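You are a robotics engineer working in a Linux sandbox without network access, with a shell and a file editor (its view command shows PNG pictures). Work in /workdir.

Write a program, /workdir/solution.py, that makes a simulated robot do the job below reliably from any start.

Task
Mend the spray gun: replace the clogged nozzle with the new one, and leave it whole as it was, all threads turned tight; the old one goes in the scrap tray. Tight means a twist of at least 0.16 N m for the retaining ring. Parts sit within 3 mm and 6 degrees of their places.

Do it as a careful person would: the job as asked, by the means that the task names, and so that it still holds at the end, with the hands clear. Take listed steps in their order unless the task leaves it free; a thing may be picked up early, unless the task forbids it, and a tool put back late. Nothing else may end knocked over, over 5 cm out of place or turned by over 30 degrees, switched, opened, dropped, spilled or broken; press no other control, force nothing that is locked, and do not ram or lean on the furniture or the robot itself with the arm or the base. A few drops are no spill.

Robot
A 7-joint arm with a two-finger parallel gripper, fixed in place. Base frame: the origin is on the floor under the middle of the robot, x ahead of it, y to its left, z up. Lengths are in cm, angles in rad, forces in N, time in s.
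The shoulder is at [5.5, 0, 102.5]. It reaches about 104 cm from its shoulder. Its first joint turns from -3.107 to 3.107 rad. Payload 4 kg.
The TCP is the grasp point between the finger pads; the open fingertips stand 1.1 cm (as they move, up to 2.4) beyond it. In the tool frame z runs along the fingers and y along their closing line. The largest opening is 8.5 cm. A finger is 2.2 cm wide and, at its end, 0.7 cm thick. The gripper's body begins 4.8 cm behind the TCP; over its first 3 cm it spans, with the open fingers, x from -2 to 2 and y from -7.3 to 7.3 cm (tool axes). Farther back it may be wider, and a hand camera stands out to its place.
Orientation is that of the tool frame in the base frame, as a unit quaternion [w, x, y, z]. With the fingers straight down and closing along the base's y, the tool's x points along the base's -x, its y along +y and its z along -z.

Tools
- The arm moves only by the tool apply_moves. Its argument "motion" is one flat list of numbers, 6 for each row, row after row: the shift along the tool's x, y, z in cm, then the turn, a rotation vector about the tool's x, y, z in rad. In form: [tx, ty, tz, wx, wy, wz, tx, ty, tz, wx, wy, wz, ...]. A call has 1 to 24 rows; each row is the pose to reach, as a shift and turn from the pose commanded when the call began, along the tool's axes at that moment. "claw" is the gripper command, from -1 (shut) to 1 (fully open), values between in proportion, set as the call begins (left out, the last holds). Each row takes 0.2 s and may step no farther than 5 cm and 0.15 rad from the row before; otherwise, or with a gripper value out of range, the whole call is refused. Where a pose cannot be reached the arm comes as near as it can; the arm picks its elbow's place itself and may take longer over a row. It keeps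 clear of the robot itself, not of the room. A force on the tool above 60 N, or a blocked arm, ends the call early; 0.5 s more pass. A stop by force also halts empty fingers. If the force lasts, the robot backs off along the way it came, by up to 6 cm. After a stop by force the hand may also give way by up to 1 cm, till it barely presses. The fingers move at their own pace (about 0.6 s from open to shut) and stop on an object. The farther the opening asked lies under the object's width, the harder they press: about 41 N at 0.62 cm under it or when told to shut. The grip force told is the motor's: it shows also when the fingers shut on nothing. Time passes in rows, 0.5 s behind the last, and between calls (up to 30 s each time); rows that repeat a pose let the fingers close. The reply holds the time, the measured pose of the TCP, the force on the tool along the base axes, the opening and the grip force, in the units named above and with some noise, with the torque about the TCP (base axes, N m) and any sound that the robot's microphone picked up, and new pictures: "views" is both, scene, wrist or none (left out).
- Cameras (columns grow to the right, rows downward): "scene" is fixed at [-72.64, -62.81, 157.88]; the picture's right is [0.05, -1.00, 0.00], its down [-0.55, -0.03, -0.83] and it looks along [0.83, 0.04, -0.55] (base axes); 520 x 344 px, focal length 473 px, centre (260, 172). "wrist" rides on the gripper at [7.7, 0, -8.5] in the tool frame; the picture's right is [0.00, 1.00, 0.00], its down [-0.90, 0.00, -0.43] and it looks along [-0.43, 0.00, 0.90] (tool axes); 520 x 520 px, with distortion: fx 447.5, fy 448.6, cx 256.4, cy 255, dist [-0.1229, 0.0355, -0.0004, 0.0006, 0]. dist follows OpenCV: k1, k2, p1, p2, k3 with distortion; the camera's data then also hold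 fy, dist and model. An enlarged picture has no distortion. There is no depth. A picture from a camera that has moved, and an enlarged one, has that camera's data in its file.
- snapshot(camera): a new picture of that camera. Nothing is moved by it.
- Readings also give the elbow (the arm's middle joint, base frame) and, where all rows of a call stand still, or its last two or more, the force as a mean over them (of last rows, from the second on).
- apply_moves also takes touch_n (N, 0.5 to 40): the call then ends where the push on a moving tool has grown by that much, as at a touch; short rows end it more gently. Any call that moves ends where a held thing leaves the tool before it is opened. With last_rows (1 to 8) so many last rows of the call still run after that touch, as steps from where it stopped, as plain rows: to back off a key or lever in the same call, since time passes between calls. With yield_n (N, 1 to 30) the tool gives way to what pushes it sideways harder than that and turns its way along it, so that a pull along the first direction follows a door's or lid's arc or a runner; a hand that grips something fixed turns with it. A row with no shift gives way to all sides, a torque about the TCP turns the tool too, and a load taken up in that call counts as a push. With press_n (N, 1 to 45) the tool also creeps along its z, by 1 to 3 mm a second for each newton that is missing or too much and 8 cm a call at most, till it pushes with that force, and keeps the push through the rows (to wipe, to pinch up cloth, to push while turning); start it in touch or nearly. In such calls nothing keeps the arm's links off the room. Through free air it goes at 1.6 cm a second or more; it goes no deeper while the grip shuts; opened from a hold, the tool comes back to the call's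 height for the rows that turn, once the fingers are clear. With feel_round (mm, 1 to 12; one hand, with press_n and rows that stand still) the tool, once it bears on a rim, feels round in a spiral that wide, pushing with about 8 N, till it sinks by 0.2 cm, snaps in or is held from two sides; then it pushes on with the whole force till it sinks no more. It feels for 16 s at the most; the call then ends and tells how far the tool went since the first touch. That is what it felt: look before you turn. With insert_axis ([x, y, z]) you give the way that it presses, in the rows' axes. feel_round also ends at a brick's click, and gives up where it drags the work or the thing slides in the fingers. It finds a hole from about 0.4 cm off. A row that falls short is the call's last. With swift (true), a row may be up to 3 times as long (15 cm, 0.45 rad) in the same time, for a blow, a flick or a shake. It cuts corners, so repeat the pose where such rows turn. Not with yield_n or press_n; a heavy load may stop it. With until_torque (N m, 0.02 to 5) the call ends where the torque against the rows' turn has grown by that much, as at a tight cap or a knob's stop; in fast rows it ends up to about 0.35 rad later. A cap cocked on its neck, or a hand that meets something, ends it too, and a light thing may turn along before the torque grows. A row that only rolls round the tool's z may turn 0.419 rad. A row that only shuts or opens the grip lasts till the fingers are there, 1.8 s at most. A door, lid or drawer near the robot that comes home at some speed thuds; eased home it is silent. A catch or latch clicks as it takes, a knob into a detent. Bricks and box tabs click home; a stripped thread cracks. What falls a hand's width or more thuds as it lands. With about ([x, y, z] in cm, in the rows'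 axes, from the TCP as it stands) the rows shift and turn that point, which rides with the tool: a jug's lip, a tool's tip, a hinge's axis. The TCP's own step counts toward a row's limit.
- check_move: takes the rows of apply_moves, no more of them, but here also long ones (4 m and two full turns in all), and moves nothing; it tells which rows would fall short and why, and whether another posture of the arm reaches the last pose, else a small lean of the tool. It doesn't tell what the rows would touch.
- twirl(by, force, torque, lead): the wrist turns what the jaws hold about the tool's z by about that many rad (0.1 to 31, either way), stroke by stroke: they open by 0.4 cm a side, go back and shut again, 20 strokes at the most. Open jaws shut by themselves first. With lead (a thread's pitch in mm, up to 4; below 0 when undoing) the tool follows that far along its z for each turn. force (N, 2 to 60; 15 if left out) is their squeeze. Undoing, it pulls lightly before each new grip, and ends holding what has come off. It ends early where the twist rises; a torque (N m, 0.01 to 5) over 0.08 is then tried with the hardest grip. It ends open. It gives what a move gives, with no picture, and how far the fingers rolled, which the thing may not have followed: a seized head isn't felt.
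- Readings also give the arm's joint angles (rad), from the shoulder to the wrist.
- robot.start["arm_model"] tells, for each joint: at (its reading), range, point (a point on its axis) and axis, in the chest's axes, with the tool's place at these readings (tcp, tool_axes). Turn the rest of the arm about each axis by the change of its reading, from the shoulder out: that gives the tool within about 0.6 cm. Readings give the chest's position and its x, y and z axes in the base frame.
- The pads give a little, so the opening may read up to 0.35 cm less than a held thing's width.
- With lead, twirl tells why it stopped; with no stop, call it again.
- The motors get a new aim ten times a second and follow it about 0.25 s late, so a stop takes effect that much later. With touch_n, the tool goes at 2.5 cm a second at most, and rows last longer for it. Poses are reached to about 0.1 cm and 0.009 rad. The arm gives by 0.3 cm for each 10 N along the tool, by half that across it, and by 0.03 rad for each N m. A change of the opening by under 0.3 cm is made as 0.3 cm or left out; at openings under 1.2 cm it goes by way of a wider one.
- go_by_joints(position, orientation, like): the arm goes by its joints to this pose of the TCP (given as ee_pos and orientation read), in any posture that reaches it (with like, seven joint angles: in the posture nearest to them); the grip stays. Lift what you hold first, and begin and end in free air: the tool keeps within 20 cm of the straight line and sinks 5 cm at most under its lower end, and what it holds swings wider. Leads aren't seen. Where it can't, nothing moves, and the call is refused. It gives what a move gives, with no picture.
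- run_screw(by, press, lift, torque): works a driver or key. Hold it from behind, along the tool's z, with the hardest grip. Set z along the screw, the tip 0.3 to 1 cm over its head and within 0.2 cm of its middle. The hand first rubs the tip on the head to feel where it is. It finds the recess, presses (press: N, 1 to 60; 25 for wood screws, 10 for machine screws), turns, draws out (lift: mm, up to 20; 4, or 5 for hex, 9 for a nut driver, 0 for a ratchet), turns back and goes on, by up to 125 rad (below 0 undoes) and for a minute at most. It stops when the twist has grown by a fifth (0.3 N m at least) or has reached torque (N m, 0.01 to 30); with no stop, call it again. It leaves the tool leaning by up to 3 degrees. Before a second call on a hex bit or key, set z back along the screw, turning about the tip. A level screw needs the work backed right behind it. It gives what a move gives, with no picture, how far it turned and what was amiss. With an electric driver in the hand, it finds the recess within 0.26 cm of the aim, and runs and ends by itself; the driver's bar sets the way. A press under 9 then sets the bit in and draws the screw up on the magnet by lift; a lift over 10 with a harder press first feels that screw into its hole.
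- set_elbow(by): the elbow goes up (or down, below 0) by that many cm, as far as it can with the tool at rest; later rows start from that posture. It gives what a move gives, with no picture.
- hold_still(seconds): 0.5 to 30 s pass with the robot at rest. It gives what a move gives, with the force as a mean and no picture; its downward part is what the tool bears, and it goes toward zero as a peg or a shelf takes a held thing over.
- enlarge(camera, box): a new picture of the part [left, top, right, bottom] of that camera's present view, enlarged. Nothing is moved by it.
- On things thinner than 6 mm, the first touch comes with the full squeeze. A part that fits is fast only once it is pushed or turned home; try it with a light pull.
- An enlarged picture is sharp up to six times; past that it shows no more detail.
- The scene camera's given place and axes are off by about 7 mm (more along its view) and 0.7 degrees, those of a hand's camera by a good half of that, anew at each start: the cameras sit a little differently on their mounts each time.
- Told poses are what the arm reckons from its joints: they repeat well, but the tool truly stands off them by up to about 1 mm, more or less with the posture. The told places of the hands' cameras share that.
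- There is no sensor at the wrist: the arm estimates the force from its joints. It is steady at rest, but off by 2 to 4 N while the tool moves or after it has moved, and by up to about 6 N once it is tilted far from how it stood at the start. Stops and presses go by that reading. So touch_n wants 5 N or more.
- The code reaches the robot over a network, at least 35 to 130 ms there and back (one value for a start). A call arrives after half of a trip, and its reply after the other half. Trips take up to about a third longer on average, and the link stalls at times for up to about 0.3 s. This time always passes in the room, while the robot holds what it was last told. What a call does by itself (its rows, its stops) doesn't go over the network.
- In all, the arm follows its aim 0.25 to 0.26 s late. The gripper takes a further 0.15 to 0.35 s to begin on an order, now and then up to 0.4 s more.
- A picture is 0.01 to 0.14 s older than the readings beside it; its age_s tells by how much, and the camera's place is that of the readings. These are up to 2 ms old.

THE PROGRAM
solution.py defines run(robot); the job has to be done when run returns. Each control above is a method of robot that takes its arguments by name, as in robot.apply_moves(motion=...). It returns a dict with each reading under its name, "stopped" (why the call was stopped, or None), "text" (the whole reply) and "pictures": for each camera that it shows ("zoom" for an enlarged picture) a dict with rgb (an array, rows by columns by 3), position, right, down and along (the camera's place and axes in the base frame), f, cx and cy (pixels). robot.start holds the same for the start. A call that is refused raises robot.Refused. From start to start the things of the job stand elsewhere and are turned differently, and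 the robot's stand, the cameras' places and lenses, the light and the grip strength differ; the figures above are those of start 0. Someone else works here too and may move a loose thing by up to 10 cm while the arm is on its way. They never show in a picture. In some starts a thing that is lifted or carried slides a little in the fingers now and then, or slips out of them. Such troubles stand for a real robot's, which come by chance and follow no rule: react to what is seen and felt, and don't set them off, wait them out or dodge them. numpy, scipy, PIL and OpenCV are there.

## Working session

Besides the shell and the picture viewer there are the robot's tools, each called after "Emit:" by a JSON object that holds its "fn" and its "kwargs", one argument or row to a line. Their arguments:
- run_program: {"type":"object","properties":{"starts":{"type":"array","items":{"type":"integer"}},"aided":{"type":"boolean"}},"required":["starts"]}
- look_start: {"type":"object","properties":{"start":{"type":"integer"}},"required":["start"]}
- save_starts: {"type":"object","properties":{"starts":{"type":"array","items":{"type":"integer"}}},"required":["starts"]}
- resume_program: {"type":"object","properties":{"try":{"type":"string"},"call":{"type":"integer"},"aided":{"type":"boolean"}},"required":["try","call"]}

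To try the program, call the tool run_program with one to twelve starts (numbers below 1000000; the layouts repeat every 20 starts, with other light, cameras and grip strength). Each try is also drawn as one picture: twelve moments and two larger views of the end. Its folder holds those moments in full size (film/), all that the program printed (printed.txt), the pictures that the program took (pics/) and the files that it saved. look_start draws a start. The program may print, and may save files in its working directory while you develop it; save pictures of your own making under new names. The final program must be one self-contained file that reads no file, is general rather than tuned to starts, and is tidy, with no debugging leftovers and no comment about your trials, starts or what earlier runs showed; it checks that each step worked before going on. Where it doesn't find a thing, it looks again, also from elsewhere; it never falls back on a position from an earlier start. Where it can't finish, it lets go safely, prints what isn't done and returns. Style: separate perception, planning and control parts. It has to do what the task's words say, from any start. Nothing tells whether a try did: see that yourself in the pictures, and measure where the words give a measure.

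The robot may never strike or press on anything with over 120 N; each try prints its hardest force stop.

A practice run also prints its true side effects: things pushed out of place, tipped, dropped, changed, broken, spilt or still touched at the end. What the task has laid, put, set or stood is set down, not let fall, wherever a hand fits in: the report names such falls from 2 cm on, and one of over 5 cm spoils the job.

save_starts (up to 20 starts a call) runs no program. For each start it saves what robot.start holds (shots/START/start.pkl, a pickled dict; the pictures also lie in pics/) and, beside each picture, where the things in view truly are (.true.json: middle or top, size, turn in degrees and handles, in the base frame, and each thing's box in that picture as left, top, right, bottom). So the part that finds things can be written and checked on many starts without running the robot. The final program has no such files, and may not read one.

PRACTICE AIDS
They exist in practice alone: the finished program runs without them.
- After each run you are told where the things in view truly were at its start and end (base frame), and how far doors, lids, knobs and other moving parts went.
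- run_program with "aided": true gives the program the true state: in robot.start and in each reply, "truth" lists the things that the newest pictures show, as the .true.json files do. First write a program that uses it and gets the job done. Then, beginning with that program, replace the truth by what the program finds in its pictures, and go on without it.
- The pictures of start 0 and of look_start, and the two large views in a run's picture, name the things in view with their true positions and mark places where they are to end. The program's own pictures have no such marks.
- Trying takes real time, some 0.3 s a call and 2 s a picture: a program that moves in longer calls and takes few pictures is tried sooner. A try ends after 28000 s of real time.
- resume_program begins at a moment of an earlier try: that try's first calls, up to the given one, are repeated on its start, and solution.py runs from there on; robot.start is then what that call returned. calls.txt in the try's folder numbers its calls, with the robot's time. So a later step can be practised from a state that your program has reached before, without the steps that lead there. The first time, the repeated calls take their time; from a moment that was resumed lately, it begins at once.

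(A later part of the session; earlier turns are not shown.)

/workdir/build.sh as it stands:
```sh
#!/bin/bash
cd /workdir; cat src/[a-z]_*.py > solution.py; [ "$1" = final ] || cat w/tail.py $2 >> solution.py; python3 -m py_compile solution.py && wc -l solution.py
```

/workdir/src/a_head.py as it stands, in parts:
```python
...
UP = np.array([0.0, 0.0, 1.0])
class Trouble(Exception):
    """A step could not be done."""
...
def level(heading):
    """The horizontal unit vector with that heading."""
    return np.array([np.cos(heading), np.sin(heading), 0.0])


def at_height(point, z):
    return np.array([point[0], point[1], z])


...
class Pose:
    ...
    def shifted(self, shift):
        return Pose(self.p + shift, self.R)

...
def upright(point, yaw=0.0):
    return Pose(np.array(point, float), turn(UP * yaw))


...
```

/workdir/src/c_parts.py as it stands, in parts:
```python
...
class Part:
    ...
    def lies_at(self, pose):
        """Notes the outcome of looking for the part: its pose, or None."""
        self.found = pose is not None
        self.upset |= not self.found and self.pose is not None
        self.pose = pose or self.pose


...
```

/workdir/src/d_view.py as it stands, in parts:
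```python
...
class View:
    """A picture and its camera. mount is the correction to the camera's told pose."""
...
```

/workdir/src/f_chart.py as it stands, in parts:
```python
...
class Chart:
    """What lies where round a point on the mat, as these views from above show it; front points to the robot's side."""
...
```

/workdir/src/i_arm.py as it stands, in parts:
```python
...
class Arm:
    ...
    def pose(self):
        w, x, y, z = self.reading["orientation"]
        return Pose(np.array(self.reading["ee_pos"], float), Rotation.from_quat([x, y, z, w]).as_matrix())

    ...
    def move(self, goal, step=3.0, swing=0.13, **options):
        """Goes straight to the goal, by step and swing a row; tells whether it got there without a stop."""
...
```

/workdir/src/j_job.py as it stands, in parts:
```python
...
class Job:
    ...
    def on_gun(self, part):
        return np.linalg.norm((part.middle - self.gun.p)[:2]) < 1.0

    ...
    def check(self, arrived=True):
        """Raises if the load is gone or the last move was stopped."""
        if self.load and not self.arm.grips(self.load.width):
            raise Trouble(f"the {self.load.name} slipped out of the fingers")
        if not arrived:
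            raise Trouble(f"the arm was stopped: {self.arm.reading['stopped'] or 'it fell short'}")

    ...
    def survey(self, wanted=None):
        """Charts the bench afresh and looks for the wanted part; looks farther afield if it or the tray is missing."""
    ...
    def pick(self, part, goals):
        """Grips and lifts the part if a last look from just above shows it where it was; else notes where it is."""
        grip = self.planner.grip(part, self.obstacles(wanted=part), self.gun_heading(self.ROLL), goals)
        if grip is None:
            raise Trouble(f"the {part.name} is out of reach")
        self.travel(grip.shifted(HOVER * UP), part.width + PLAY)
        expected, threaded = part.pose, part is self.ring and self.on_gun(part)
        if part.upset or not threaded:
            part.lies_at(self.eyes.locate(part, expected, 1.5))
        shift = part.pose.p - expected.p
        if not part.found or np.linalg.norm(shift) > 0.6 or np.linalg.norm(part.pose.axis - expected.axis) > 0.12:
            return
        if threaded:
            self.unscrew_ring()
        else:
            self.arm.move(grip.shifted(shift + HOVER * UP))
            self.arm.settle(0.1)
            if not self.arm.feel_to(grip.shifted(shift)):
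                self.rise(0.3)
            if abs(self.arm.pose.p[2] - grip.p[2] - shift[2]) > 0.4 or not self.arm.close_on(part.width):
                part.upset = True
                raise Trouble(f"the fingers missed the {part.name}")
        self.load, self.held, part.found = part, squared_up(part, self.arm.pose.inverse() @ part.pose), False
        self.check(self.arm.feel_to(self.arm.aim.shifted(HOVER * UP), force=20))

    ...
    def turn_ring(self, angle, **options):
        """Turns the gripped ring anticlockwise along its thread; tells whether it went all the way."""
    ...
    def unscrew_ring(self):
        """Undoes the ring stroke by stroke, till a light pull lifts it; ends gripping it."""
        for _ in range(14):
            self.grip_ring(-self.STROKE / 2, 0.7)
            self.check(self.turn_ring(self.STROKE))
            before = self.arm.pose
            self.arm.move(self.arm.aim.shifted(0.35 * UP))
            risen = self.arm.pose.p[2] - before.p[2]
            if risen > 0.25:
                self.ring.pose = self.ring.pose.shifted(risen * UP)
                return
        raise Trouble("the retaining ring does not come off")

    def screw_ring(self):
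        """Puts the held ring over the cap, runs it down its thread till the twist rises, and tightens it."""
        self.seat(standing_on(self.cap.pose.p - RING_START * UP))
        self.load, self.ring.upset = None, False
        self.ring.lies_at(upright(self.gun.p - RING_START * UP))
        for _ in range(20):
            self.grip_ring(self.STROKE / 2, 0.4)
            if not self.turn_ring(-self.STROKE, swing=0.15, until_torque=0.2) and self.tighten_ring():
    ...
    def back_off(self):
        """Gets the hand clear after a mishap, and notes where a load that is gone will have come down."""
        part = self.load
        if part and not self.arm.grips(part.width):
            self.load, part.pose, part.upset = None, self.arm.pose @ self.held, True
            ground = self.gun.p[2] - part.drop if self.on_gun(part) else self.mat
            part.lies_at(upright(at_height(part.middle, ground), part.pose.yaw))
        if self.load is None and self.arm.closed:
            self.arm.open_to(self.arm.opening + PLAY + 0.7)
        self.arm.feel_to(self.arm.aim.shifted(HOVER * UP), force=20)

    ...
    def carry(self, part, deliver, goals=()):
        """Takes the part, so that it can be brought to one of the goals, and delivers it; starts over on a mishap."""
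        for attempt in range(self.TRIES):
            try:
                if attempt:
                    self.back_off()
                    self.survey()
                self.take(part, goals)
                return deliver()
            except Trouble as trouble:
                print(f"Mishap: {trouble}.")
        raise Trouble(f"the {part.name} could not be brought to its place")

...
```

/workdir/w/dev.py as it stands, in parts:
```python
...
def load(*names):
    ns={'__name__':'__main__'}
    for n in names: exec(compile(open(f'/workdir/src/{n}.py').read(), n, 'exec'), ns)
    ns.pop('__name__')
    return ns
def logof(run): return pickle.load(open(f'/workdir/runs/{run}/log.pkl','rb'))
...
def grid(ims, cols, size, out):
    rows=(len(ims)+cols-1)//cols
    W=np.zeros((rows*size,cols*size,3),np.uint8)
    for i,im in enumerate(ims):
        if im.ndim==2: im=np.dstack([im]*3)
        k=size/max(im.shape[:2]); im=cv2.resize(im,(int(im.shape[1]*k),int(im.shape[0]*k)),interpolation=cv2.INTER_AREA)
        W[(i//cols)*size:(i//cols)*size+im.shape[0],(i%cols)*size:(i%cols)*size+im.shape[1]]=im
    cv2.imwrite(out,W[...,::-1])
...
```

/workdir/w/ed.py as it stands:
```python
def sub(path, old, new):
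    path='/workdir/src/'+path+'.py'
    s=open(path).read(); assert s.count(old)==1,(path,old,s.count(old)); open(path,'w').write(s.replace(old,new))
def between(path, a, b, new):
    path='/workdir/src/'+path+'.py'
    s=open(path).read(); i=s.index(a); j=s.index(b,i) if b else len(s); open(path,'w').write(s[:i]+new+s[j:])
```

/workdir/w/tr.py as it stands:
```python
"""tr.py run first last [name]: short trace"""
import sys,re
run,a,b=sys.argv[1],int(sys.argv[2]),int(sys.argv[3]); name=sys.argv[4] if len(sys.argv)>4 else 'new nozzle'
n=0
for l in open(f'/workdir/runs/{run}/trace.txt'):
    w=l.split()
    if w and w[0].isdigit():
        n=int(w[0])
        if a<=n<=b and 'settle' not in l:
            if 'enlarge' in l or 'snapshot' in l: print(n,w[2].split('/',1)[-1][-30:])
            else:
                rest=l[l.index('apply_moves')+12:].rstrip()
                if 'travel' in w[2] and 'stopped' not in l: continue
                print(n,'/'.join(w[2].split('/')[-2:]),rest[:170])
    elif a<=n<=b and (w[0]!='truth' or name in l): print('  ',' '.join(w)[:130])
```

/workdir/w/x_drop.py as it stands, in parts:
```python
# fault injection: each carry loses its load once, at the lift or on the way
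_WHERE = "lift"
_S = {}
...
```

```bash
cd /workdir; grep "roll\|turn_ring\|unscrew_ring apply\|DROPPED ret\|TIGHT\|LOWER ret" runs/021_start4/trace.txt | grep -v "tighten_ring/turn" | awk '{$3=substr($3,length($3)-22); print}' | cut -c1-175
```

```text
36 t=65.6 /unscrew_ring/turn_ring apply_moves 10 [20.01, -50.82, 84.42] [3.1, -0.6, 0.0] -0.25 4.37 19.6
37 t=66.6 /take/pick/unscrew_ring apply_moves 2 [20.01, -50.82, 84.42] [3.9, -2.2, -5.4] -0.24 4.37 19.7
42 t=80.3 /unscrew_ring/turn_ring apply_moves 10 [19.73, -50.92, 84.53] [-2.2, -0.1, -1.2] -0.05 4.37 22.3
43 t=81.3 /take/pick/unscrew_ring apply_moves 2 [19.73, -50.92, 84.53] [-1.5, -1.0, -6.1] -0.06 4.37 22.6
48 t=95.1 /unscrew_ring/turn_ring apply_moves 10 [19.76, -50.89, 84.56] [-0.6, -2.2, 0.4] -0.22 4.37 22.6
49 t=96.1 /take/pick/unscrew_ring apply_moves 2 [19.76, -50.89, 84.56] [0.1, -3.2, -5.2] -0.18 4.37 22.6
54 t=109.9 /unscrew_ring/turn_ring apply_moves 10 [19.74, -50.91, 84.68] [-2.1, -2.8, 1.7] -0.02 4.37 22.9
55 t=110.9 /take/pick/unscrew_ring apply_moves 2 [19.74, -50.91, 84.68] [-0.9, -4.2, -5.0] -0.02 4.37 22.2
60 t=124.7 /unscrew_ring/turn_ring apply_moves 10 [19.77, -50.89, 84.76] [-1.1, -3.8, -0.1] -0.05 4.37 22.2
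61 t=125.7 /take/pick/unscrew_ring apply_moves 2 [19.77, -50.89, 84.76] [-0.4, -5.2, -5.4] -0.03 4.37 22.4
66 t=139.7 /unscrew_ring/turn_ring apply_moves 10 [19.72, -50.9, 84.86] [-2.6, -4.2, -1.3] -0.24 4.37 22.2
67 t=140.8 /take/pick/unscrew_ring apply_moves 2 [19.72, -50.9, 84.86] [-1.9, -5.2, -6.2] -0.26 4.37 22.5
72 t=154.8 /unscrew_ring/turn_ring apply_moves 10 [19.77, -50.84, 84.86] [-1.9, -2.5, -0.3] -0.07 4.37 22.4
73 t=155.8 /take/pick/unscrew_ring apply_moves 2 [19.78, -50.83, 85.08] [-1.6, -2.6, -2.3] -0.09 4.37 22.2
78 t=169.2 /unscrew_ring/turn_ring apply_moves 10 [19.8, -50.85, 84.99] [-1.1, -2.4, 0.2] -0.03 4.45 22.3
79 t=170.2 /take/pick/unscrew_ring apply_moves 2 [19.81, -50.82, 85.23] [0.0, -2.2, -1.8] -0.02 4.45 22.4
84 t=184.2 /unscrew_ring/turn_ring apply_moves 10 [19.73, -50.87, 85.07] [-1.6, -1.4, -0.4] 0.03 4.48 22.1
85 t=185.2 /take/pick/unscrew_ring apply_moves 2 [19.75, -50.85, 85.3] [-1.8, -1.0, -2.6] -0.04 4.48 21.9
90 t=198.7 /unscrew_ring/turn_ring apply_moves 10 [19.8, -50.87, 85.15] [0.9, -2.6, -0.7] -0.07 4.52 22.0
91 t=199.8 /take/pick/unscrew_ring apply_moves 2 [19.81, -50.81, 85.38] [-0.2, -1.9, -1.3] 0.04 4.52 22.5
96 t=213.6 /unscrew_ring/turn_ring apply_moves 10 [19.82, -50.83, 85.22] [1.1, -2.5, -0.5] -0.05 4.52 21.8
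97 t=214.6 /take/pick/unscrew_ring apply_moves 2 [19.8, -50.79, 85.46] [1.4, -0.6, -1.5] -0.03 4.52 22.5
102 t=228.1 /unscrew_ring/turn_ring apply_moves 10 [19.76, -50.88, 85.34] [-1.1, -4.4, -0.8] 0.0 4.52 22.4
103 t=229.2 /take/pick/unscrew_ring apply_moves 2 [19.76, -50.84, 85.55] [-0.8, -3.2, -2.2] -0.03 4.52 22.0
108 t=242.6 /unscrew_ring/turn_ring apply_moves 10 [19.75, -50.9, 85.35] [-3.2, -3.2, 0.7] 0.01 4.52 22.1
109 t=243.6 /take/pick/unscrew_ring apply_moves 2 [19.78, -50.85, 85.69] [-3.2, -2.3, -0.4] -0.13 4.52 22.5
#### DROPPED retaining ring lift1.6 [ 19.8 -50.7 87.3]
130 t=283.0 /unscrew_ring/turn_ring apply_moves 10 [19.54, -50.97, 85.02] [-2.1, 1.5, 0.7] -0.36 4.48 20.2
131 t=284.0 /take/pick/unscrew_ring apply_moves 2 [19.61, -50.91, 85.27] [-1.6, -1.1, -1.5] -0.17 4.48 20.7
136 t=297.4 /unscrew_ring/turn_ring apply_moves 10 [19.8, -50.88, 85.01] [1.6, 0.5, 1.1] -0.09 4.48 22.5
137 t=298.4 /take/pick/unscrew_ring apply_moves 2 [19.75, -50.85, 85.37] [1.1, 1.1, 0.4] -0.08 4.48 22.3
LOWER retaining ring 0.07
#### DROPPED retaining ring lift3.9 [ 12.9 -42.8 80.5]
LOWER retaining ring 0.05
364 t=701.3 ry/screw_ring/turn_ring apply_moves 22 {'until_torque': 0.2} [19.8, -50.92, 84.68] [-0.2, -2.8, -0.2] 0.05 4.52 17.9
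369 t=715.2 ry/screw_ring/turn_ring apply_moves 22 {'until_torque': 0.2} [19.76, -50.95, 84.55] [-1.6, -3.6, -2.1] -0.02 4.52 17.8
374 t=730.5 ry/screw_ring/turn_ring apply_moves 22 {'until_torque': 0.2} [19.8, -50.92, 84.49] [-1.3, -3.7, -0.9] -0.01 4.52 17.5
379 t=742.1 ry/screw_ring/turn_ring apply_moves 22 {'until_torque': 0.2} [19.83, -50.94, 84.53] [-0.5, -1.5, -1.6] 0.01 4.52 17.8 stopped in row 7: the torque grew by the amou
TIGHT False 0.05 0.76
402 t=773.5 ry/screw_ring/turn_ring apply_moves 22 {'until_torque': 0.2} [19.79, -50.92, 84.45] [-0.3, -1.0, -0.6] 0.21 4.41 17.0 stopped in row 22: the torque grew by the amo
TIGHT False 0.01 0.85
426 t=809.1 ry/screw_ring/turn_ring apply_moves 22 {'until_torque': 0.2} [19.81, -50.93, 84.36] [1.1, -2.7, -0.1] -0.24 4.41 17.7
431 t=821.2 ry/screw_ring/turn_ring apply_moves 22 {'until_torque': 0.2} [19.79, -50.82, 84.35] [0.5, 2.2, 2.3] 0.12 4.41 18.3 stopped in row 10: the torque grew by the amount
TIGHT True 0.63 0.93
```

```bash
cd /workdir; cat > w/t13.py <<'E'
import glob,re,numpy as np
R=[]
for f in sorted(glob.glob('runs/0[12][0-9]_*/trace.txt')):
    prev=None;out=[]
    for l in open(f):
        w=l.split()
        if not w or not w[0].isdigit(): continue
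        m=re.search(r'\[(-?[\d.]+), (-?[\d.]+), (-?[\d.]+)\] \[(-?[\d.]+), (-?[\d.]+), (-?[\d.]+)\]',l)
        if not m: continue
        z,fz=float(m[3]),float(m[6])
        if w[2].endswith('unscrew_ring') and prev: out.append(round(z-prev[0],2))
        prev=(z,fz)
    if out: print(f.split('/')[1],out)
E
python3 w/t13.py; python3 w/tr.py 021_start1 140 175 clogged | cut -c1-170
```

```text
012_start1 [0.01, 0.01, 0.0, 0.0, 0.01, 0.0, 0.23, 0.43]
013_start0 [0.05, 0.0, 0.0, 0.0, 0.0, 0.0, 0.0, 0.34]
013_start17 [-0.02, 0.0, 0.0, 0.0, 0.0, 0.0, 0.0, 0.28]
013_start19 [0.03, 0.0, 0.0, 0.0, 0.0, 0.0, 0.0, 0.32]
013_start2 [0.09, 0.0, 0.0, 0.0, 0.0, 0.0, 0.0, 0.37]
013_start3 [0.0, 0.0, 0.0, 0.0, 0.0, 0.0, 0.29]
013_start7 [0.04, 0.01, 0.01, 0.0, 0.0, 0.0, 0.25, 0.4]
014_start10 [0.04, 0.0, 0.0, 0.0, 0.0, 0.0, 0.0, 0.29]
014_start11 [0.09, 0.0, 0.0, 0.0, 0.0, 0.0, 0.0, 0.27]
014_start12 [-0.03, 0.0, 0.0, 0.0, 0.0, 0.0, 0.01, 0.4]
014_start13 [0.01, 0.0, 0.0, 0.0, 0.01, 0.0, 0.0, 0.21, 0.23, 0.19, 0.23, 0.26]
014_start14 [-0.03, 0.0, 0.0, 0.0, 0.0, 0.0, 0.0, 0.4]
014_start15 [0.01, 0.0, 0.0, 0.0, 0.0, 0.0, 0.36]
014_start16 [0.0, 0.0, 0.0, 0.0, 0.0, 0.01, 0.0, 0.22, 0.25, 0.22, 0.27]
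014_start4 [0.03, 0.0, 0.0, 0.0, 0.0, 0.0, 0.0, 0.19, 0.25, 0.23, 0.23, 0.28]
014_start5 [0.02, 0.0, 0.01, 0.0, 0.01, 0.0, 0.3]
014_start6 [0.01, 0.0, 0.0, 0.0, 0.0, 0.01, 0.01, 0.42]
014_start8 [0.01, 0.0, 0.0, 0.0, 0.0, 0.0, 0.0, 0.37]
014_start9 [0.02, 0.0, 0.0, 0.0, 0.0, 0.0, 0.0, 0.25, 0.27]
015_start0 [0.0, 0.0, 0.0, 0.0, 0.0, 0.0, 0.26]
015_start19 [0.0, 0.0, 0.0, 0.0, 0.0, 0.0, 0.28]
015_start3 [0.0, 0.0, 0.0, 0.0, 0.01, 0.29]
015_start6 [0.0, 0.01, 0.0, 0.0, 0.01, 0.01, 0.43]
021_start0 [0.0, 0.0, 0.0, 0.0, 0.0, 0.0, 0.43, 0.38]
021_start1 [0.0, 0.0, 0.0, 0.01, 0.0, 0.34, 0.44]
021_start2 [0.0, 0.01, 0.0, 0.0, 0.0, 0.0, 0.29, 0.35]
021_start3 [0.0, 0.0, 0.0, 0.0, 0.0, 0.34, 0.34]
021_start4 [0.0, 0.0, 0.0, 0.0, 0.0, 0.0, 0.22, 0.24, 0.23, 0.23, 0.24, 0.21, 0.34, 0.25, 0.36]
021_start5 [0.0, 0.0, 0.0, 0.0, 0.0, 0.0, 0.36, 0.31]
140 take/pick 2  [23.32, -54.66, 89.72] [1.2, 0.2, -1.2] -0.12 3.04 0.0
141 take/pick 11 {'touch_n': 7.0} [23.32, -54.65, 85.14] [0.6, 0.8, 0.7] -0.01 3.04 0.0
142 take/pick 1 {'claw': -0.79} [23.28, -54.64, 85.17] [-0.9, 2.3, 0.4] -0.03 1.56 26.1
143 take/pick 7 {'touch_n': 20} [23.33, -54.66, 88.14] [1.6, 0.8, -1.3] -0.18 1.56 26.6
   #### DROPPED clogged nozzle lift2.9 [ 23.3 -54.7 88.1]
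144 take/pick 1 {'claw': -0.54} [23.33, -54.66, 88.12] [1.6, 0.8, -1.1] -0.18 1.96 0.1
145 take/pick 1 {'claw': -0.79} [23.33, -54.66, 88.12] [1.6, 0.9, -1.0] -0.18 0.88 0.0
146 carry/back_off 1 {'claw': -0.3} [23.33, -54.66, 88.12] [1.5, 0.9, -1.0] -0.18 2.99 0.1
147 carry/back_off 11 {'touch_n': 20} [23.35, -54.64, 92.58] [1.8, -0.2, -1.2] -0.04 2.99 0.1
150 carry/survey/look
   truth clogged nozzle [23.9, -54.7, 83.7] -133.0 25
152 carry/survey/look
   truth clogged nozzle [23.9, -54.7, 83.7] -133.0 25
154 carry/survey/look
   truth clogged nozzle [23.9, -54.7, 83.7] -133.0 25
157 carry/take/pick/locate/zoom
   truth clogged nozzle [23.9, -54.7, 83.7] -133.0 25
   FIT ['NOZZLE'] 0.26 p=[23.76, -54.53, 81.39] axis=[0.001, -0.005, 1.0] yaw=41.9
   FIT ['NOZZLE'] 0.27 p=[24.33, -51.06, 74.67] axis=[0.555, -0.832, -0.011] yaw=34.1
   FIT ['NOZZLE'] 0.4 p=[25.21, -57.41, 82.99] axis=[-0.707, 0.704, -0.064] yaw=49.5
   FIT ['NOZZLE'] 0.75 p=[23.11, -54.66, 82.3] axis=[0.368, -0.163, 0.916] yaw=38.2
159 carry/take/pick/locate/zoom
   truth clogged nozzle [23.9, -54.7, 83.7] -133.0 25
   FIT ['NOZZLE'] 0.3 p=[24.68, -51.21, 74.69] axis=[0.489, -0.872, -0.014] yaw=29.7
   FIT ['NOZZLE'] 0.41 p=[23.84, -58.43, 83.92] axis=[-0.717, 0.697, 0.021] yaw=44.4
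   FIT ['NOZZLE'] 0.71 p=[23.07, -54.67, 82.37] axis=[0.376, -0.16, 0.913] yaw=47.7
160 take/pick 2  [23.81, -54.92, 90.51] [1.0, 0.2, 1.0] -0.11 3.08 0.0
161 take/pick 11 {'touch_n': 7.0} [23.76, -55.0, 86.0] [0.9, -0.4, 1.3] 0.04 3.08 0.1
162 take/pick 1 {'claw': -0.79} [23.66, -54.95, 86.09] [-0.7, 0.1, 2.6] -0.01 1.76 24.5
163 take/pick 11 {'touch_n': 20} [23.79, -54.96, 90.61] [1.6, -0.3, -0.3] -0.13 1.72 22.4
165 et_down/hold_over/in_hand/zoom
   truth clogged nozzle [12.3, -65.2, 80.3] -114.0 18
   FIT ['NOZZLE'] 0.4 p=[12.41, -65.16, 78.89] axis=[-0.061, -0.274, 0.96] yaw=70.0
166 et_down/hold_over/in_hand/zoom
   truth clogged nozzle [12.3, -65.2, 80.3] -114.0 18
   FIT ['NOZZLE'] 0.4 p=[12.42, -65.21, 78.96] axis=[-0.063, -0.276, 0.959] yaw=70.0
167 et_down/hold_over/in_hand/zoom
   truth clogged nozzle [12.3, -65.2, 80.3] -114.0 18
   FIT ['NOZZLE'] 0.41 p=[12.37, -64.97, 78.65] axis=[-0.079, -0.292, 0.953] yaw=70.1
168 set_down/hold_over 2  [12.18, -65.79, 82.67] [1.2, -0.9, -0.9] 0.0 1.67 22.5
169 /scrap/set_down/ground_is/look
   truth clogged nozzle [12.3, -65.2, 80.3] -114.0 18
   GROUND True
170 set_down/lower 9 {'touch_n': 7.0} [12.12, -65.88, 79.2] [2.2, -0.1, 0.5] 0.04 1.67 22.8
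171 set_down/lower 2  [12.12, -65.88, 79.19] [2.2, -0.2, 0.4] 0.04 1.67 23.0
172 set_down/lower 2  [12.22, -65.82, 79.04] [1.7, -0.1, 1.3] 0.03 1.67 23.2
173 set_down/lower 2  [12.22, -65.83, 79.06] [1.7, -0.1, 1.4] 0.03 1.67 22.7
174 set_down/lower 2  [12.11, -65.87, 79.19] [1.7, 0.3, -0.1] -0.01 1.67 23.3
175 set_down/lower 4 {'touch_n': 7.0} [12.13, -65.92, 78.57] [1.4, -1.4, 1.4] 0.04 1.67 22.9
```

```bash
cd /workdir/w; cat > e2.py <<'E'
from ed import *
sub('j_job', '''            self.check(self.turn_ring(self.STROKE))
            before = self.arm.pose
            self.arm.move(self.arm.aim.shifted(0.35 * UP))
            risen = self.arm.pose.p[2] - before.p[2]
            if risen > 0.25:
                self.ring.pose = self.ring.pose.shifted(risen * UP)
                return
        raise Trouble("the retaining ring does not come off")
''', '''            self.check(self.turn_ring(self.STROKE))
            if self.pull_ring():
                return
        raise Trouble("the retaining ring does not come off")

    def pull_ring(self):
        """Pulls lightly at the gripped ring; tells whether it comes along."""
        before = self.arm.pose.p[2]
        for least in (0.12, 0.4):
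            self.arm.move(self.arm.aim.shifted(0.35 * UP))
            risen = self.arm.pose.p[2] - before
            if risen < least:
                return False
        self.ring.pose = self.ring.pose.shifted(risen * UP)
        return True
''')
sub('j_job', '''        if grip is None:
            raise Trouble''', '''        if grip is None:
            part.lies_at(None)
            raise Trouble''')
sub('j_job', '''            ground = self.gun.p[2] - part.drop if self.on_gun(part) else self.mat
            part.lies_at(upright(at_height(part.middle, ground), part.pose.yaw))
''', '''            part.found = self.on_gun(part)
            part.pose = upright(at_height(part.middle, self.gun.p[2] - part.drop if part.found else self.mat), part.pose.yaw)
''')
sub('j_job', '''                    self.survey()
                self.take''', '''                    self.survey(None if self.load else part)
                self.take''')
E
python3 e2.py; cd ..; sed -i 's/_WHERE = "lift"/_WHERE = "way"/' w/x_drop.py; ./build.sh dev w/x_drop.py
```

```text
1625 solution.py
```

Emit:
{"fn": "run_program", "kwargs": {
  "starts": [5,6,7,8,9,10],
  "aided": true
}}

```text
start 5: the program ran to its end; ended at 430 s after 299 calls; force stops 0; side effects: none; picture: runs/022_start5/film.png
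truly, at the start (base frame, cm): new nozzle middle [40.7, -35.0, 75.7], turned -88.0 degrees; air cap middle [33.9, -50.9, 84.4], turned -135.0 degrees; retaining ring middle [33.9, -50.9, 82.5], turned -135.0 degrees; scrap tray top [21.2, -63.6, 74.4], turned -135.0 degrees; masking cap middle [54.4, -20.6, 76.6], turned -135.0 degrees; leaflet middle [51.9, -59.8, 87.3], turned -136.0 degrees; masking cap middle [59.4, -20.5, 76.6], turned -135.0 degrees; medium masking plug middle [61.4, -26.2, 76.1], turned -135.0 degrees; masking cap middle [59.5, -15.5, 76.6], turned -135.0 degrees
truly, at the end (base frame, cm): new nozzle middle [40.7, -35.0, 75.7], turned -88.0 degrees; air cap middle [40.5, -42.7, 75.4], turned -56.0 degrees; retaining ring middle [26.0, -43.9, 74.8], turned -14.0 degrees; clogged nozzle middle [33.9, -50.9, 83.2], turned -135.0 degrees; scrap tray top [21.2, -63.6, 74.4], turned -135.0 degrees; masking cap middle [54.4, -20.6, 76.6], turned -135.0 degrees; masking cap middle [59.4, -20.5, 76.6], turned -135.0 degrees; medium masking plug middle [61.4, -26.2, 76.1], turned -135.0 degrees; masking cap middle [59.5, -15.5, 76.6], turned -135.0 degrees; medium masking plug middle [65.1, -22.6, 76.1], turned -135.0 degrees; large masking plug middle [66.8, -27.9, 76.1], turned -135.0 degrees; leaflet middle [51.9, -59.8, 87.3], turned -136.0 degrees
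inject retaining ring way21/31 | Mishap: the retaining ring slipped out of the fingers.
ok 186
inject air cap way12/19 | Mishap: the air cap slipped out of the fingers.
Mishap: the air cap is nowhere to be seen.
Mishap: the air cap is nowhere to be seen.
Mishap: the air cap is nowhere to be seen.
Mishap: the air cap is nowhere to be seen.
Stopped: the air cap could not be brought to its place. Not done: take the air cap off; put the clogged nozzle in the scrap tray; fit the new nozzle; put the air cap back and tighten the ring.

start 6: the program ran to its end; ended at 263 s after 184 calls; force stops 0; side effects: gn ring on the floor; picture: runs/022_start6/film.png
truly, at the start (base frame, cm): new nozzle middle [18.4, -51.1, 75.7], turned 53.0 degrees; air cap middle [33.9, -50.9, 84.4], turned -135.0 degrees; retaining ring middle [33.9, -50.9, 82.5], turned -135.0 degrees; scrap tray top [21.2, -63.6, 74.4], turned -135.0 degrees; leaflet middle [49.4, -61.3, 87.3], turned -139.0 degrees; masking cap middle [54.4, -20.6, 76.6], turned -135.0 degrees; scrap tray middle [21.2, -63.6, 75.5], turned -135.0 degrees; masking cap middle [59.4, -20.5, 76.6], turned -135.0 degrees; medium masking plug middle [61.4, -26.2, 76.1], turned -135.0 degrees
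truly, at the end (base frame, cm): new nozzle middle [18.4, -51.1, 75.7], turned 53.0 degrees; air cap middle [33.9, -50.9, 84.4], turned -135.0 degrees; clogged nozzle middle [33.9, -50.9, 83.2], turned -135.0 degrees; scrap tray top [21.2, -63.6, 74.4], turned -135.0 degrees; masking cap middle [54.4, -20.6, 76.6], turned -135.0 degrees; masking cap middle [59.4, -20.5, 76.6], turned -135.0 degrees; medium masking plug middle [61.4, -26.2, 76.1], turned -135.0 degrees; masking cap middle [59.5, -15.5, 76.6], turned -135.0 degrees; medium masking plug middle [65.1, -22.6, 76.1], turned -135.0 degrees; large masking plug middle [66.8, -27.9, 76.1], turned -135.0 degrees
inject retaining ring way6/31 | Mishap: the retaining ring slipped out of the fingers.
Mishap: the retaining ring is nowhere to be seen.
Mishap: the retaining ring is nowhere to be seen.
Mishap: the retaining ring is nowhere to be seen.
Mishap: the retaining ring is nowhere to be seen.
Stopped: the retaining ring could not be brought to its place. Not done: take the retaining ring off; take the air cap off; put the clogged nozzle in the scrap tray; fit the new nozzle; put the air cap back and tighten the ring.

start 7: the program ran to its end; ended at 384 s after 254 calls; force stops 0; side effects: none; picture: runs/022_start7/film.png
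truly, at the start (base frame, cm): new nozzle middle [53.7, -32.6, 75.7], turned -114.0 degrees; air cap middle [33.9, -43.8, 84.4], turned -135.0 degrees; retaining ring middle [33.9, -43.8, 82.5], turned -135.0 degrees; scrap tray top [21.2, -56.6, 74.4], turned -135.0 degrees; scrap tray middle [21.2, -56.6, 75.5], turned -135.0 degrees
truly, at the end (base frame, cm): new nozzle middle [53.7, -32.6, 75.7], turned -114.0 degrees; air cap middle [28.7, -40.9, 75.4], turned -7.0 degrees; retaining ring middle [39.0, -31.9, 74.8], turned 19.0 degrees; clogged nozzle middle [34.0, -43.9, 83.2], turned -135.0 degrees; scrap tray top [21.2, -56.6, 74.4], turned -135.0 degrees; masking cap middle [54.4, -13.5, 76.6], turned -135.0 degrees; masking cap middle [59.4, -13.4, 76.6], turned -135.0 degrees; medium masking plug middle [61.4, -19.2, 76.1], turned -135.0 degrees; masking cap middle [59.5, -8.4, 76.6], turned -135.0 degrees; medium masking plug middle [65.1, -15.5, 76.1], turned -135.0 degrees; large masking plug middle [66.8, -20.9, 76.1], turned -135.0 degrees; leaflet middle [56.7, -52.8, 87.3], turned -136.0 degrees
inject retaining ring way18/31 | Mishap: the retaining ring slipped out of the fingers.
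ok 171
inject air cap way1/8 | Mishap: the air cap slipped out of the fingers.
Mishap: the air cap is nowhere to be seen.
Mishap: the air cap is nowhere to be seen.
Mishap: the air cap is nowhere to be seen.
Mishap: the air cap is nowhere to be seen.
Stopped: the air cap could not be brought to its place. Not done: take the air cap off; put the clogged nozzle in the scrap tray; fit the new nozzle; put the air cap back and tighten the ring.

start 8: the program ran to its end; ended at 344 s after 194 calls; force stops 0; side effects: none; picture: runs/022_start8/film.png
truly, at the start (base frame, cm): new nozzle middle [16.8, -49.4, 75.7], turned -32.0 degrees; air cap middle [26.9, -50.9, 84.4], turned -135.0 degrees; retaining ring middle [26.9, -50.9, 82.5], turned -135.0 degrees; scrap tray top [14.1, -63.6, 74.4], turned -135.0 degrees
truly, at the end (base frame, cm): new nozzle middle [16.8, -49.4, 75.7], turned -32.0 degrees; air cap middle [29.8, -34.9, 75.8], turned -160.0 degrees; retaining ring middle [21.9, -41.9, 74.8], turned -71.0 degrees; clogged nozzle middle [24.1, -59.1, 74.8], turned 8.0 degrees; scrap tray top [14.1, -63.7, 74.4], turned -135.0 degrees; leaflet middle [32.2, -72.7, 87.3], turned -138.0 degrees; scrap tray middle [14.1, -63.7, 75.5], turned -135.0 degrees
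inject retaining ring way1/6 | Mishap: the retaining ring slipped out of the fingers.
ok 155
inject air cap way3/5 | Mishap: the air cap slipped out of the fingers.
ok 66
inject clogged nozzle way2/6 | Mishap: the clogged nozzle slipped out of the fingers.
Mishap: the clogged nozzle is out of reach.
Mishap: the clogged nozzle is out of reach.
Mishap: the clogged nozzle is out of reach.
Mishap: the clogged nozzle is out of reach.
Stopped: the clogged nozzle could not be brought to its place. Not done: put the clogged nozzle in the scrap tray; fit the new nozzle; put the air cap back and tighten the ring.

start 9: the program ran to its end; ended at 355 s after 240 calls; force stops 0; side effects: gn cap on the floor; picture: runs/022_start9/film.png
truly, at the start (base frame, cm): new nozzle middle [20.5, -43.2, 75.7], turned 173.0 degrees; air cap middle [26.9, -50.9, 84.4], turned -135.0 degrees; retaining ring middle [26.9, -50.9, 82.5], turned -135.0 degrees; scrap tray top [14.1, -63.6, 74.4], turned -135.0 degrees; masking cap middle [47.3, -20.6, 76.6], turned -135.0 degrees; medium masking plug middle [54.4, -26.2, 76.1], turned -135.0 degrees; leaflet middle [41.5, -69.6, 87.3], turned -135.0 degrees; scrap tray middle [14.1, -63.6, 75.5], turned -135.0 degrees; large masking plug middle [59.7, -27.9, 76.1], turned -135.0 degrees; medium masking plug middle [58.0, -22.6, 76.1], turned -135.0 degrees
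truly, at the end (base frame, cm): new nozzle middle [20.5, -43.2, 75.7], turned 173.0 degrees; air cap middle [40.7, 0.6, 1.8], turned 1.0 degrees; retaining ring middle [14.9, -49.9, 74.8], turned 40.0 degrees; clogged nozzle middle [26.8, -50.9, 83.2], turned -136.0 degrees; scrap tray top [14.1, -63.6, 74.4], turned -135.0 degrees; masking cap middle [47.3, -20.6, 76.6], turned -135.0 degrees; masking cap middle [52.3, -20.5, 76.6], turned -135.0 degrees; medium masking plug middle [54.4, -26.2, 76.1], turned -135.0 degrees; masking cap middle [52.4, -15.5, 76.6], turned -135.0 degrees; medium masking plug middle [58.0, -22.6, 76.1], turned -135.0 degrees; large masking plug middle [59.7, -27.9, 76.1], turned -135.0 degrees
inject retaining ring way4/5 | Mishap: the retaining ring slipped out of the fingers.
ok 164
inject air cap way8/26 | Mishap: the air cap slipped out of the fingers.
Mishap: the air cap is nowhere to be seen.
Mishap: the air cap is nowhere to be seen.
Mishap: the air cap is nowhere to be seen.
Mishap: the air cap is nowhere to be seen.
Stopped: the air cap could not be brought to its place. Not done: take the air cap off; put the clogged nozzle in the scrap tray; fit the new nozzle; put the air cap back and tighten the ring.

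start 10: the program ran to its end; ended at 365 s after 245 calls; force stops 0; side effects: none; picture: runs/022_start10/film.png
truly, at the start (base frame, cm): new nozzle middle [17.7, -55.7, 75.7], turned 168.0 degrees; air cap middle [23.3, -61.5, 84.4], turned -135.0 degrees; retaining ring middle [23.3, -61.5, 82.5], turned -135.0 degrees; scrap tray top [10.6, -74.2, 74.4], turned -135.0 degrees; masking cap middle [43.8, -31.2, 76.6], turned -135.0 degrees; masking cap middle [48.8, -31.1, 76.6], turned -135.0 degrees; masking cap middle [48.9, -26.1, 76.6], turned -135.0 degrees; medium masking plug middle [50.8, -36.9, 76.1], turned -135.0 degrees; medium masking plug middle [54.5, -33.2, 76.1], turned -135.0 degrees; large masking plug middle [56.2, -38.5, 76.1], turned -135.0 degrees
truly, at the end (base frame, cm): new nozzle middle [17.7, -55.7, 75.7], turned 168.0 degrees; air cap middle [23.3, -61.5, 84.4], turned -134.0 degrees; retaining ring middle [10.4, -60.5, 74.8], turned -28.0 degrees; clogged nozzle middle [23.3, -61.5, 83.2], turned -136.0 degrees; scrap tray top [10.6, -74.2, 74.4], turned -135.0 degrees; masking cap middle [43.8, -31.2, 76.6], turned -135.0 degrees; masking cap middle [48.8, -31.1, 76.6], turned -135.0 degrees; medium masking plug middle [50.8, -36.9, 76.1], turned -135.0 degrees; masking cap middle [48.9, -26.1, 76.6], turned -135.0 degrees; medium masking plug middle [54.5, -33.2, 76.1], turned -135.0 degrees; large masking plug middle [56.2, -38.5, 76.1], turned -135.0 degrees
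inject retaining ring way3/5 | Mishap: the retaining ring slipped out of the fingers.
ok 165
inject air cap way0/21 | Mishap: the air cap slipped out of the fingers.
Mishap: the air cap is nowhere to be seen.
Mishap: the air cap is nowhere to be seen.
Mishap: the air cap is nowhere to be seen.
Mishap: the air cap is nowhere to be seen.
Stopped: the air cap could not be brought to its place. Not done: take the air cap off; put the clogged nozzle in the scrap tray; fit the new nozzle; put the air cap back and tighten the ring.
```

```bash
cd /workdir; for s in 5 7 10; do grep "truth air cap" runs/022_start$s/trace.txt | tail -1; done; grep "truth clog" runs/022_start8/trace.txt | tail -1; awk '/DROPPED air/{f=1} f' runs/022_start10/trace.txt | grep -v "settle\|truth [b-z]\|travel" | cut -c1-150 | head -30; ls runs/022_start8/pics | tail -6
```

```text
        truth air cap [40.5, -42.7, 75.4] -56.0 101
        truth air cap [28.7, -40.9, 75.4] -7.0 101
        truth air cap [23.3, -61.5, 84.4] -134.0 0
        truth clogged nozzle [24.1, -59.1, 74.8] 8.0 90
#### DROPPED air cap way0/21 [ 23.2 -61.4  90.4]
123 t=230.2 carry/back_off apply_moves 1 {'claw': -0.06} [24.25, -60.69, 90.27] [0.0, 0.0, -0.6] 0.08 4.0 0.1  
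124 t=233.0 carry/back_off apply_moves 11 {'touch_n': 20} [24.19, -60.71, 94.81] [1.2, 0.7, -1.5] -0.1 4.0 0.1  
127 t= carry/survey/look snapshot  {'camera': 'wrist'} None None 0 None None  [('taken', '')]
        truth air cap [23.3, -61.5, 84.4] -134.0 0
128 t= carry/survey/spot/locate/zoom enlarge  {'camera': 'wrist', 'box': [328, 183, 463, 318]} None None 0 None None  [('3.70 times; it has an f, cx a
        truth air cap [23.3, -61.5, 84.4] -134.0 0
     FIT ['CAP'] 0.17 p=[24.34, -56.63, 74.03] axis=[-0.002, -0.001, 1.0] yaw=45.0
129 t= carry/survey/spot/locate/zoom enlarge  {'camera': 'wrist', 'box': [385, 183, 520, 318]} None None 0 None None  [('3.57 times; it has an f, cx a
        truth air cap [23.3, -61.5, 84.4] -134.0 0
     FIT ['CAP'] 0.21 p=[20.85, -64.4, 74.03] axis=[0.001, -0.001, 1.0] yaw=146.8
130 t= carry/survey/spot/locate/zoom enlarge  {'camera': 'wrist', 'box': [338, 181, 473, 315]} None None 0 None None  [('3.68 times; it has an f, cx a
        truth air cap [23.3, -61.5, 84.4] -134.0 0
     FIT ['CAP'] 0.15 p=[23.2, -63.1, 74.02] axis=[0.001, 0.004, 1.0] yaw=117.2
132 t= carry/survey/look snapshot  {'camera': 'wrist'} None None 0 None None  [('taken', '')]
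        truth air cap [23.3, -61.5, 84.4] -134.0 0
133 t= carry/survey/spot/locate/zoom enlarge  {'camera': 'wrist', 'box': [191, 181, 326, 316]} None None 0 None None  [('3.83 times; it has an f, cx a
        truth air cap [23.3, -61.5, 84.4] -134.0 0
     FIT ['CAP'] 0.28 p=[23.52, -61.7, 73.97] axis=[-0.009, 0.005, 1.0] yaw=61.5
134 t= carry/survey/spot/locate/zoom enlarge  {'camera': 'wrist', 'box': [140, 181, 275, 316]} None None 0 None None  [('3.81 times; it has an f, cx a
        truth air cap [23.3, -61.5, 84.4] -134.0 0
     FIT ['CAP'] 0.18 p=[24.98, -57.24, 74.03] axis=[-0.001, 0.002, 1.0] yaw=143.5
135 t= carry/survey/spot/locate/zoom enlarge  {'camera': 'wrist', 'box': [169, 180, 304, 315]} None None 0 None None  [('3.82 times; it has an f, cx a
        truth air cap [23.3, -61.5, 84.4] -134.0 0
     FIT ['CAP'] 0.28 p=[23.26, -61.47, 74.02] axis=[-0.006, -0.003, 1.0] yaw=40.8
137 t= carry/survey/look snapshot  {'camera': 'wrist'} None None 0 None None  [('taken', '')]
        truth air cap [23.3, -61.5, 84.4] -134.0 0
138 t= carry/survey/spot/locate/zoom enlarge  {'camera': 'wrist', 'box': [0, 180, 134, 315]} None None 0 None None  [('3.60 times; it has an f, cx and
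        truth air cap [23.3, -61.5, 84.4] -134.0 0
     FIT ['CAP'] 0.21 p=[26.11, -59.2, 74.05] axis=[0.004, 0.012, 1.0] yaw=115.4
223_zoom.json
223_zoom.png
225_wrist.json
225_wrist.png
227_wrist.json
227_wrist.png
```

```bash
cd /workdir/w; cat > t14.py <<'E'
from dev import *
globals().update(load('a_head','b_shape','c_parts','d_view','e_spot','f_chart','g_eyes','h_plan'))
L=[l for l in logof('022_start8') if l[0]!='fit']
V=[View(r['pictures']['wrist']) for n,k,r in L if n=='snapshot' and 'survey' in k['tag']][-3:]
gun=upright([26.9,-50.9,82.6],np.radians(-135)); foot=at_height(gun.p,74)
ch=Chart(V,foot,level(np.radians(135)))
P=ch.obstacles
im=np.zeros((384,384,3),np.uint8); im[ch.mat]=(0,70,0)
for p in P:
    i,j=((p[:2]-foot[:2]+48)/.25).round().astype(int); h=min(int((p[2]-74)*20),255); im[j:j+2,i:i+2]=(h,60,255-h)
i,j=((np.array([24.1,-59.1])-foot[:2]+48)/.25).round().astype(int); cv2.circle(im,(int(i),int(j)),4,(255,255,0),-1)
L2=[l for l in logof('022_start7') if l[0]=='snapshot']
grid([V[1].rgb,im[::-1][92:292,92:292],L2[-6][2]['pictures']['wrist']['rgb']],3,520,'m.png')
E
python3 t14.py
```

```text
(no output)
```

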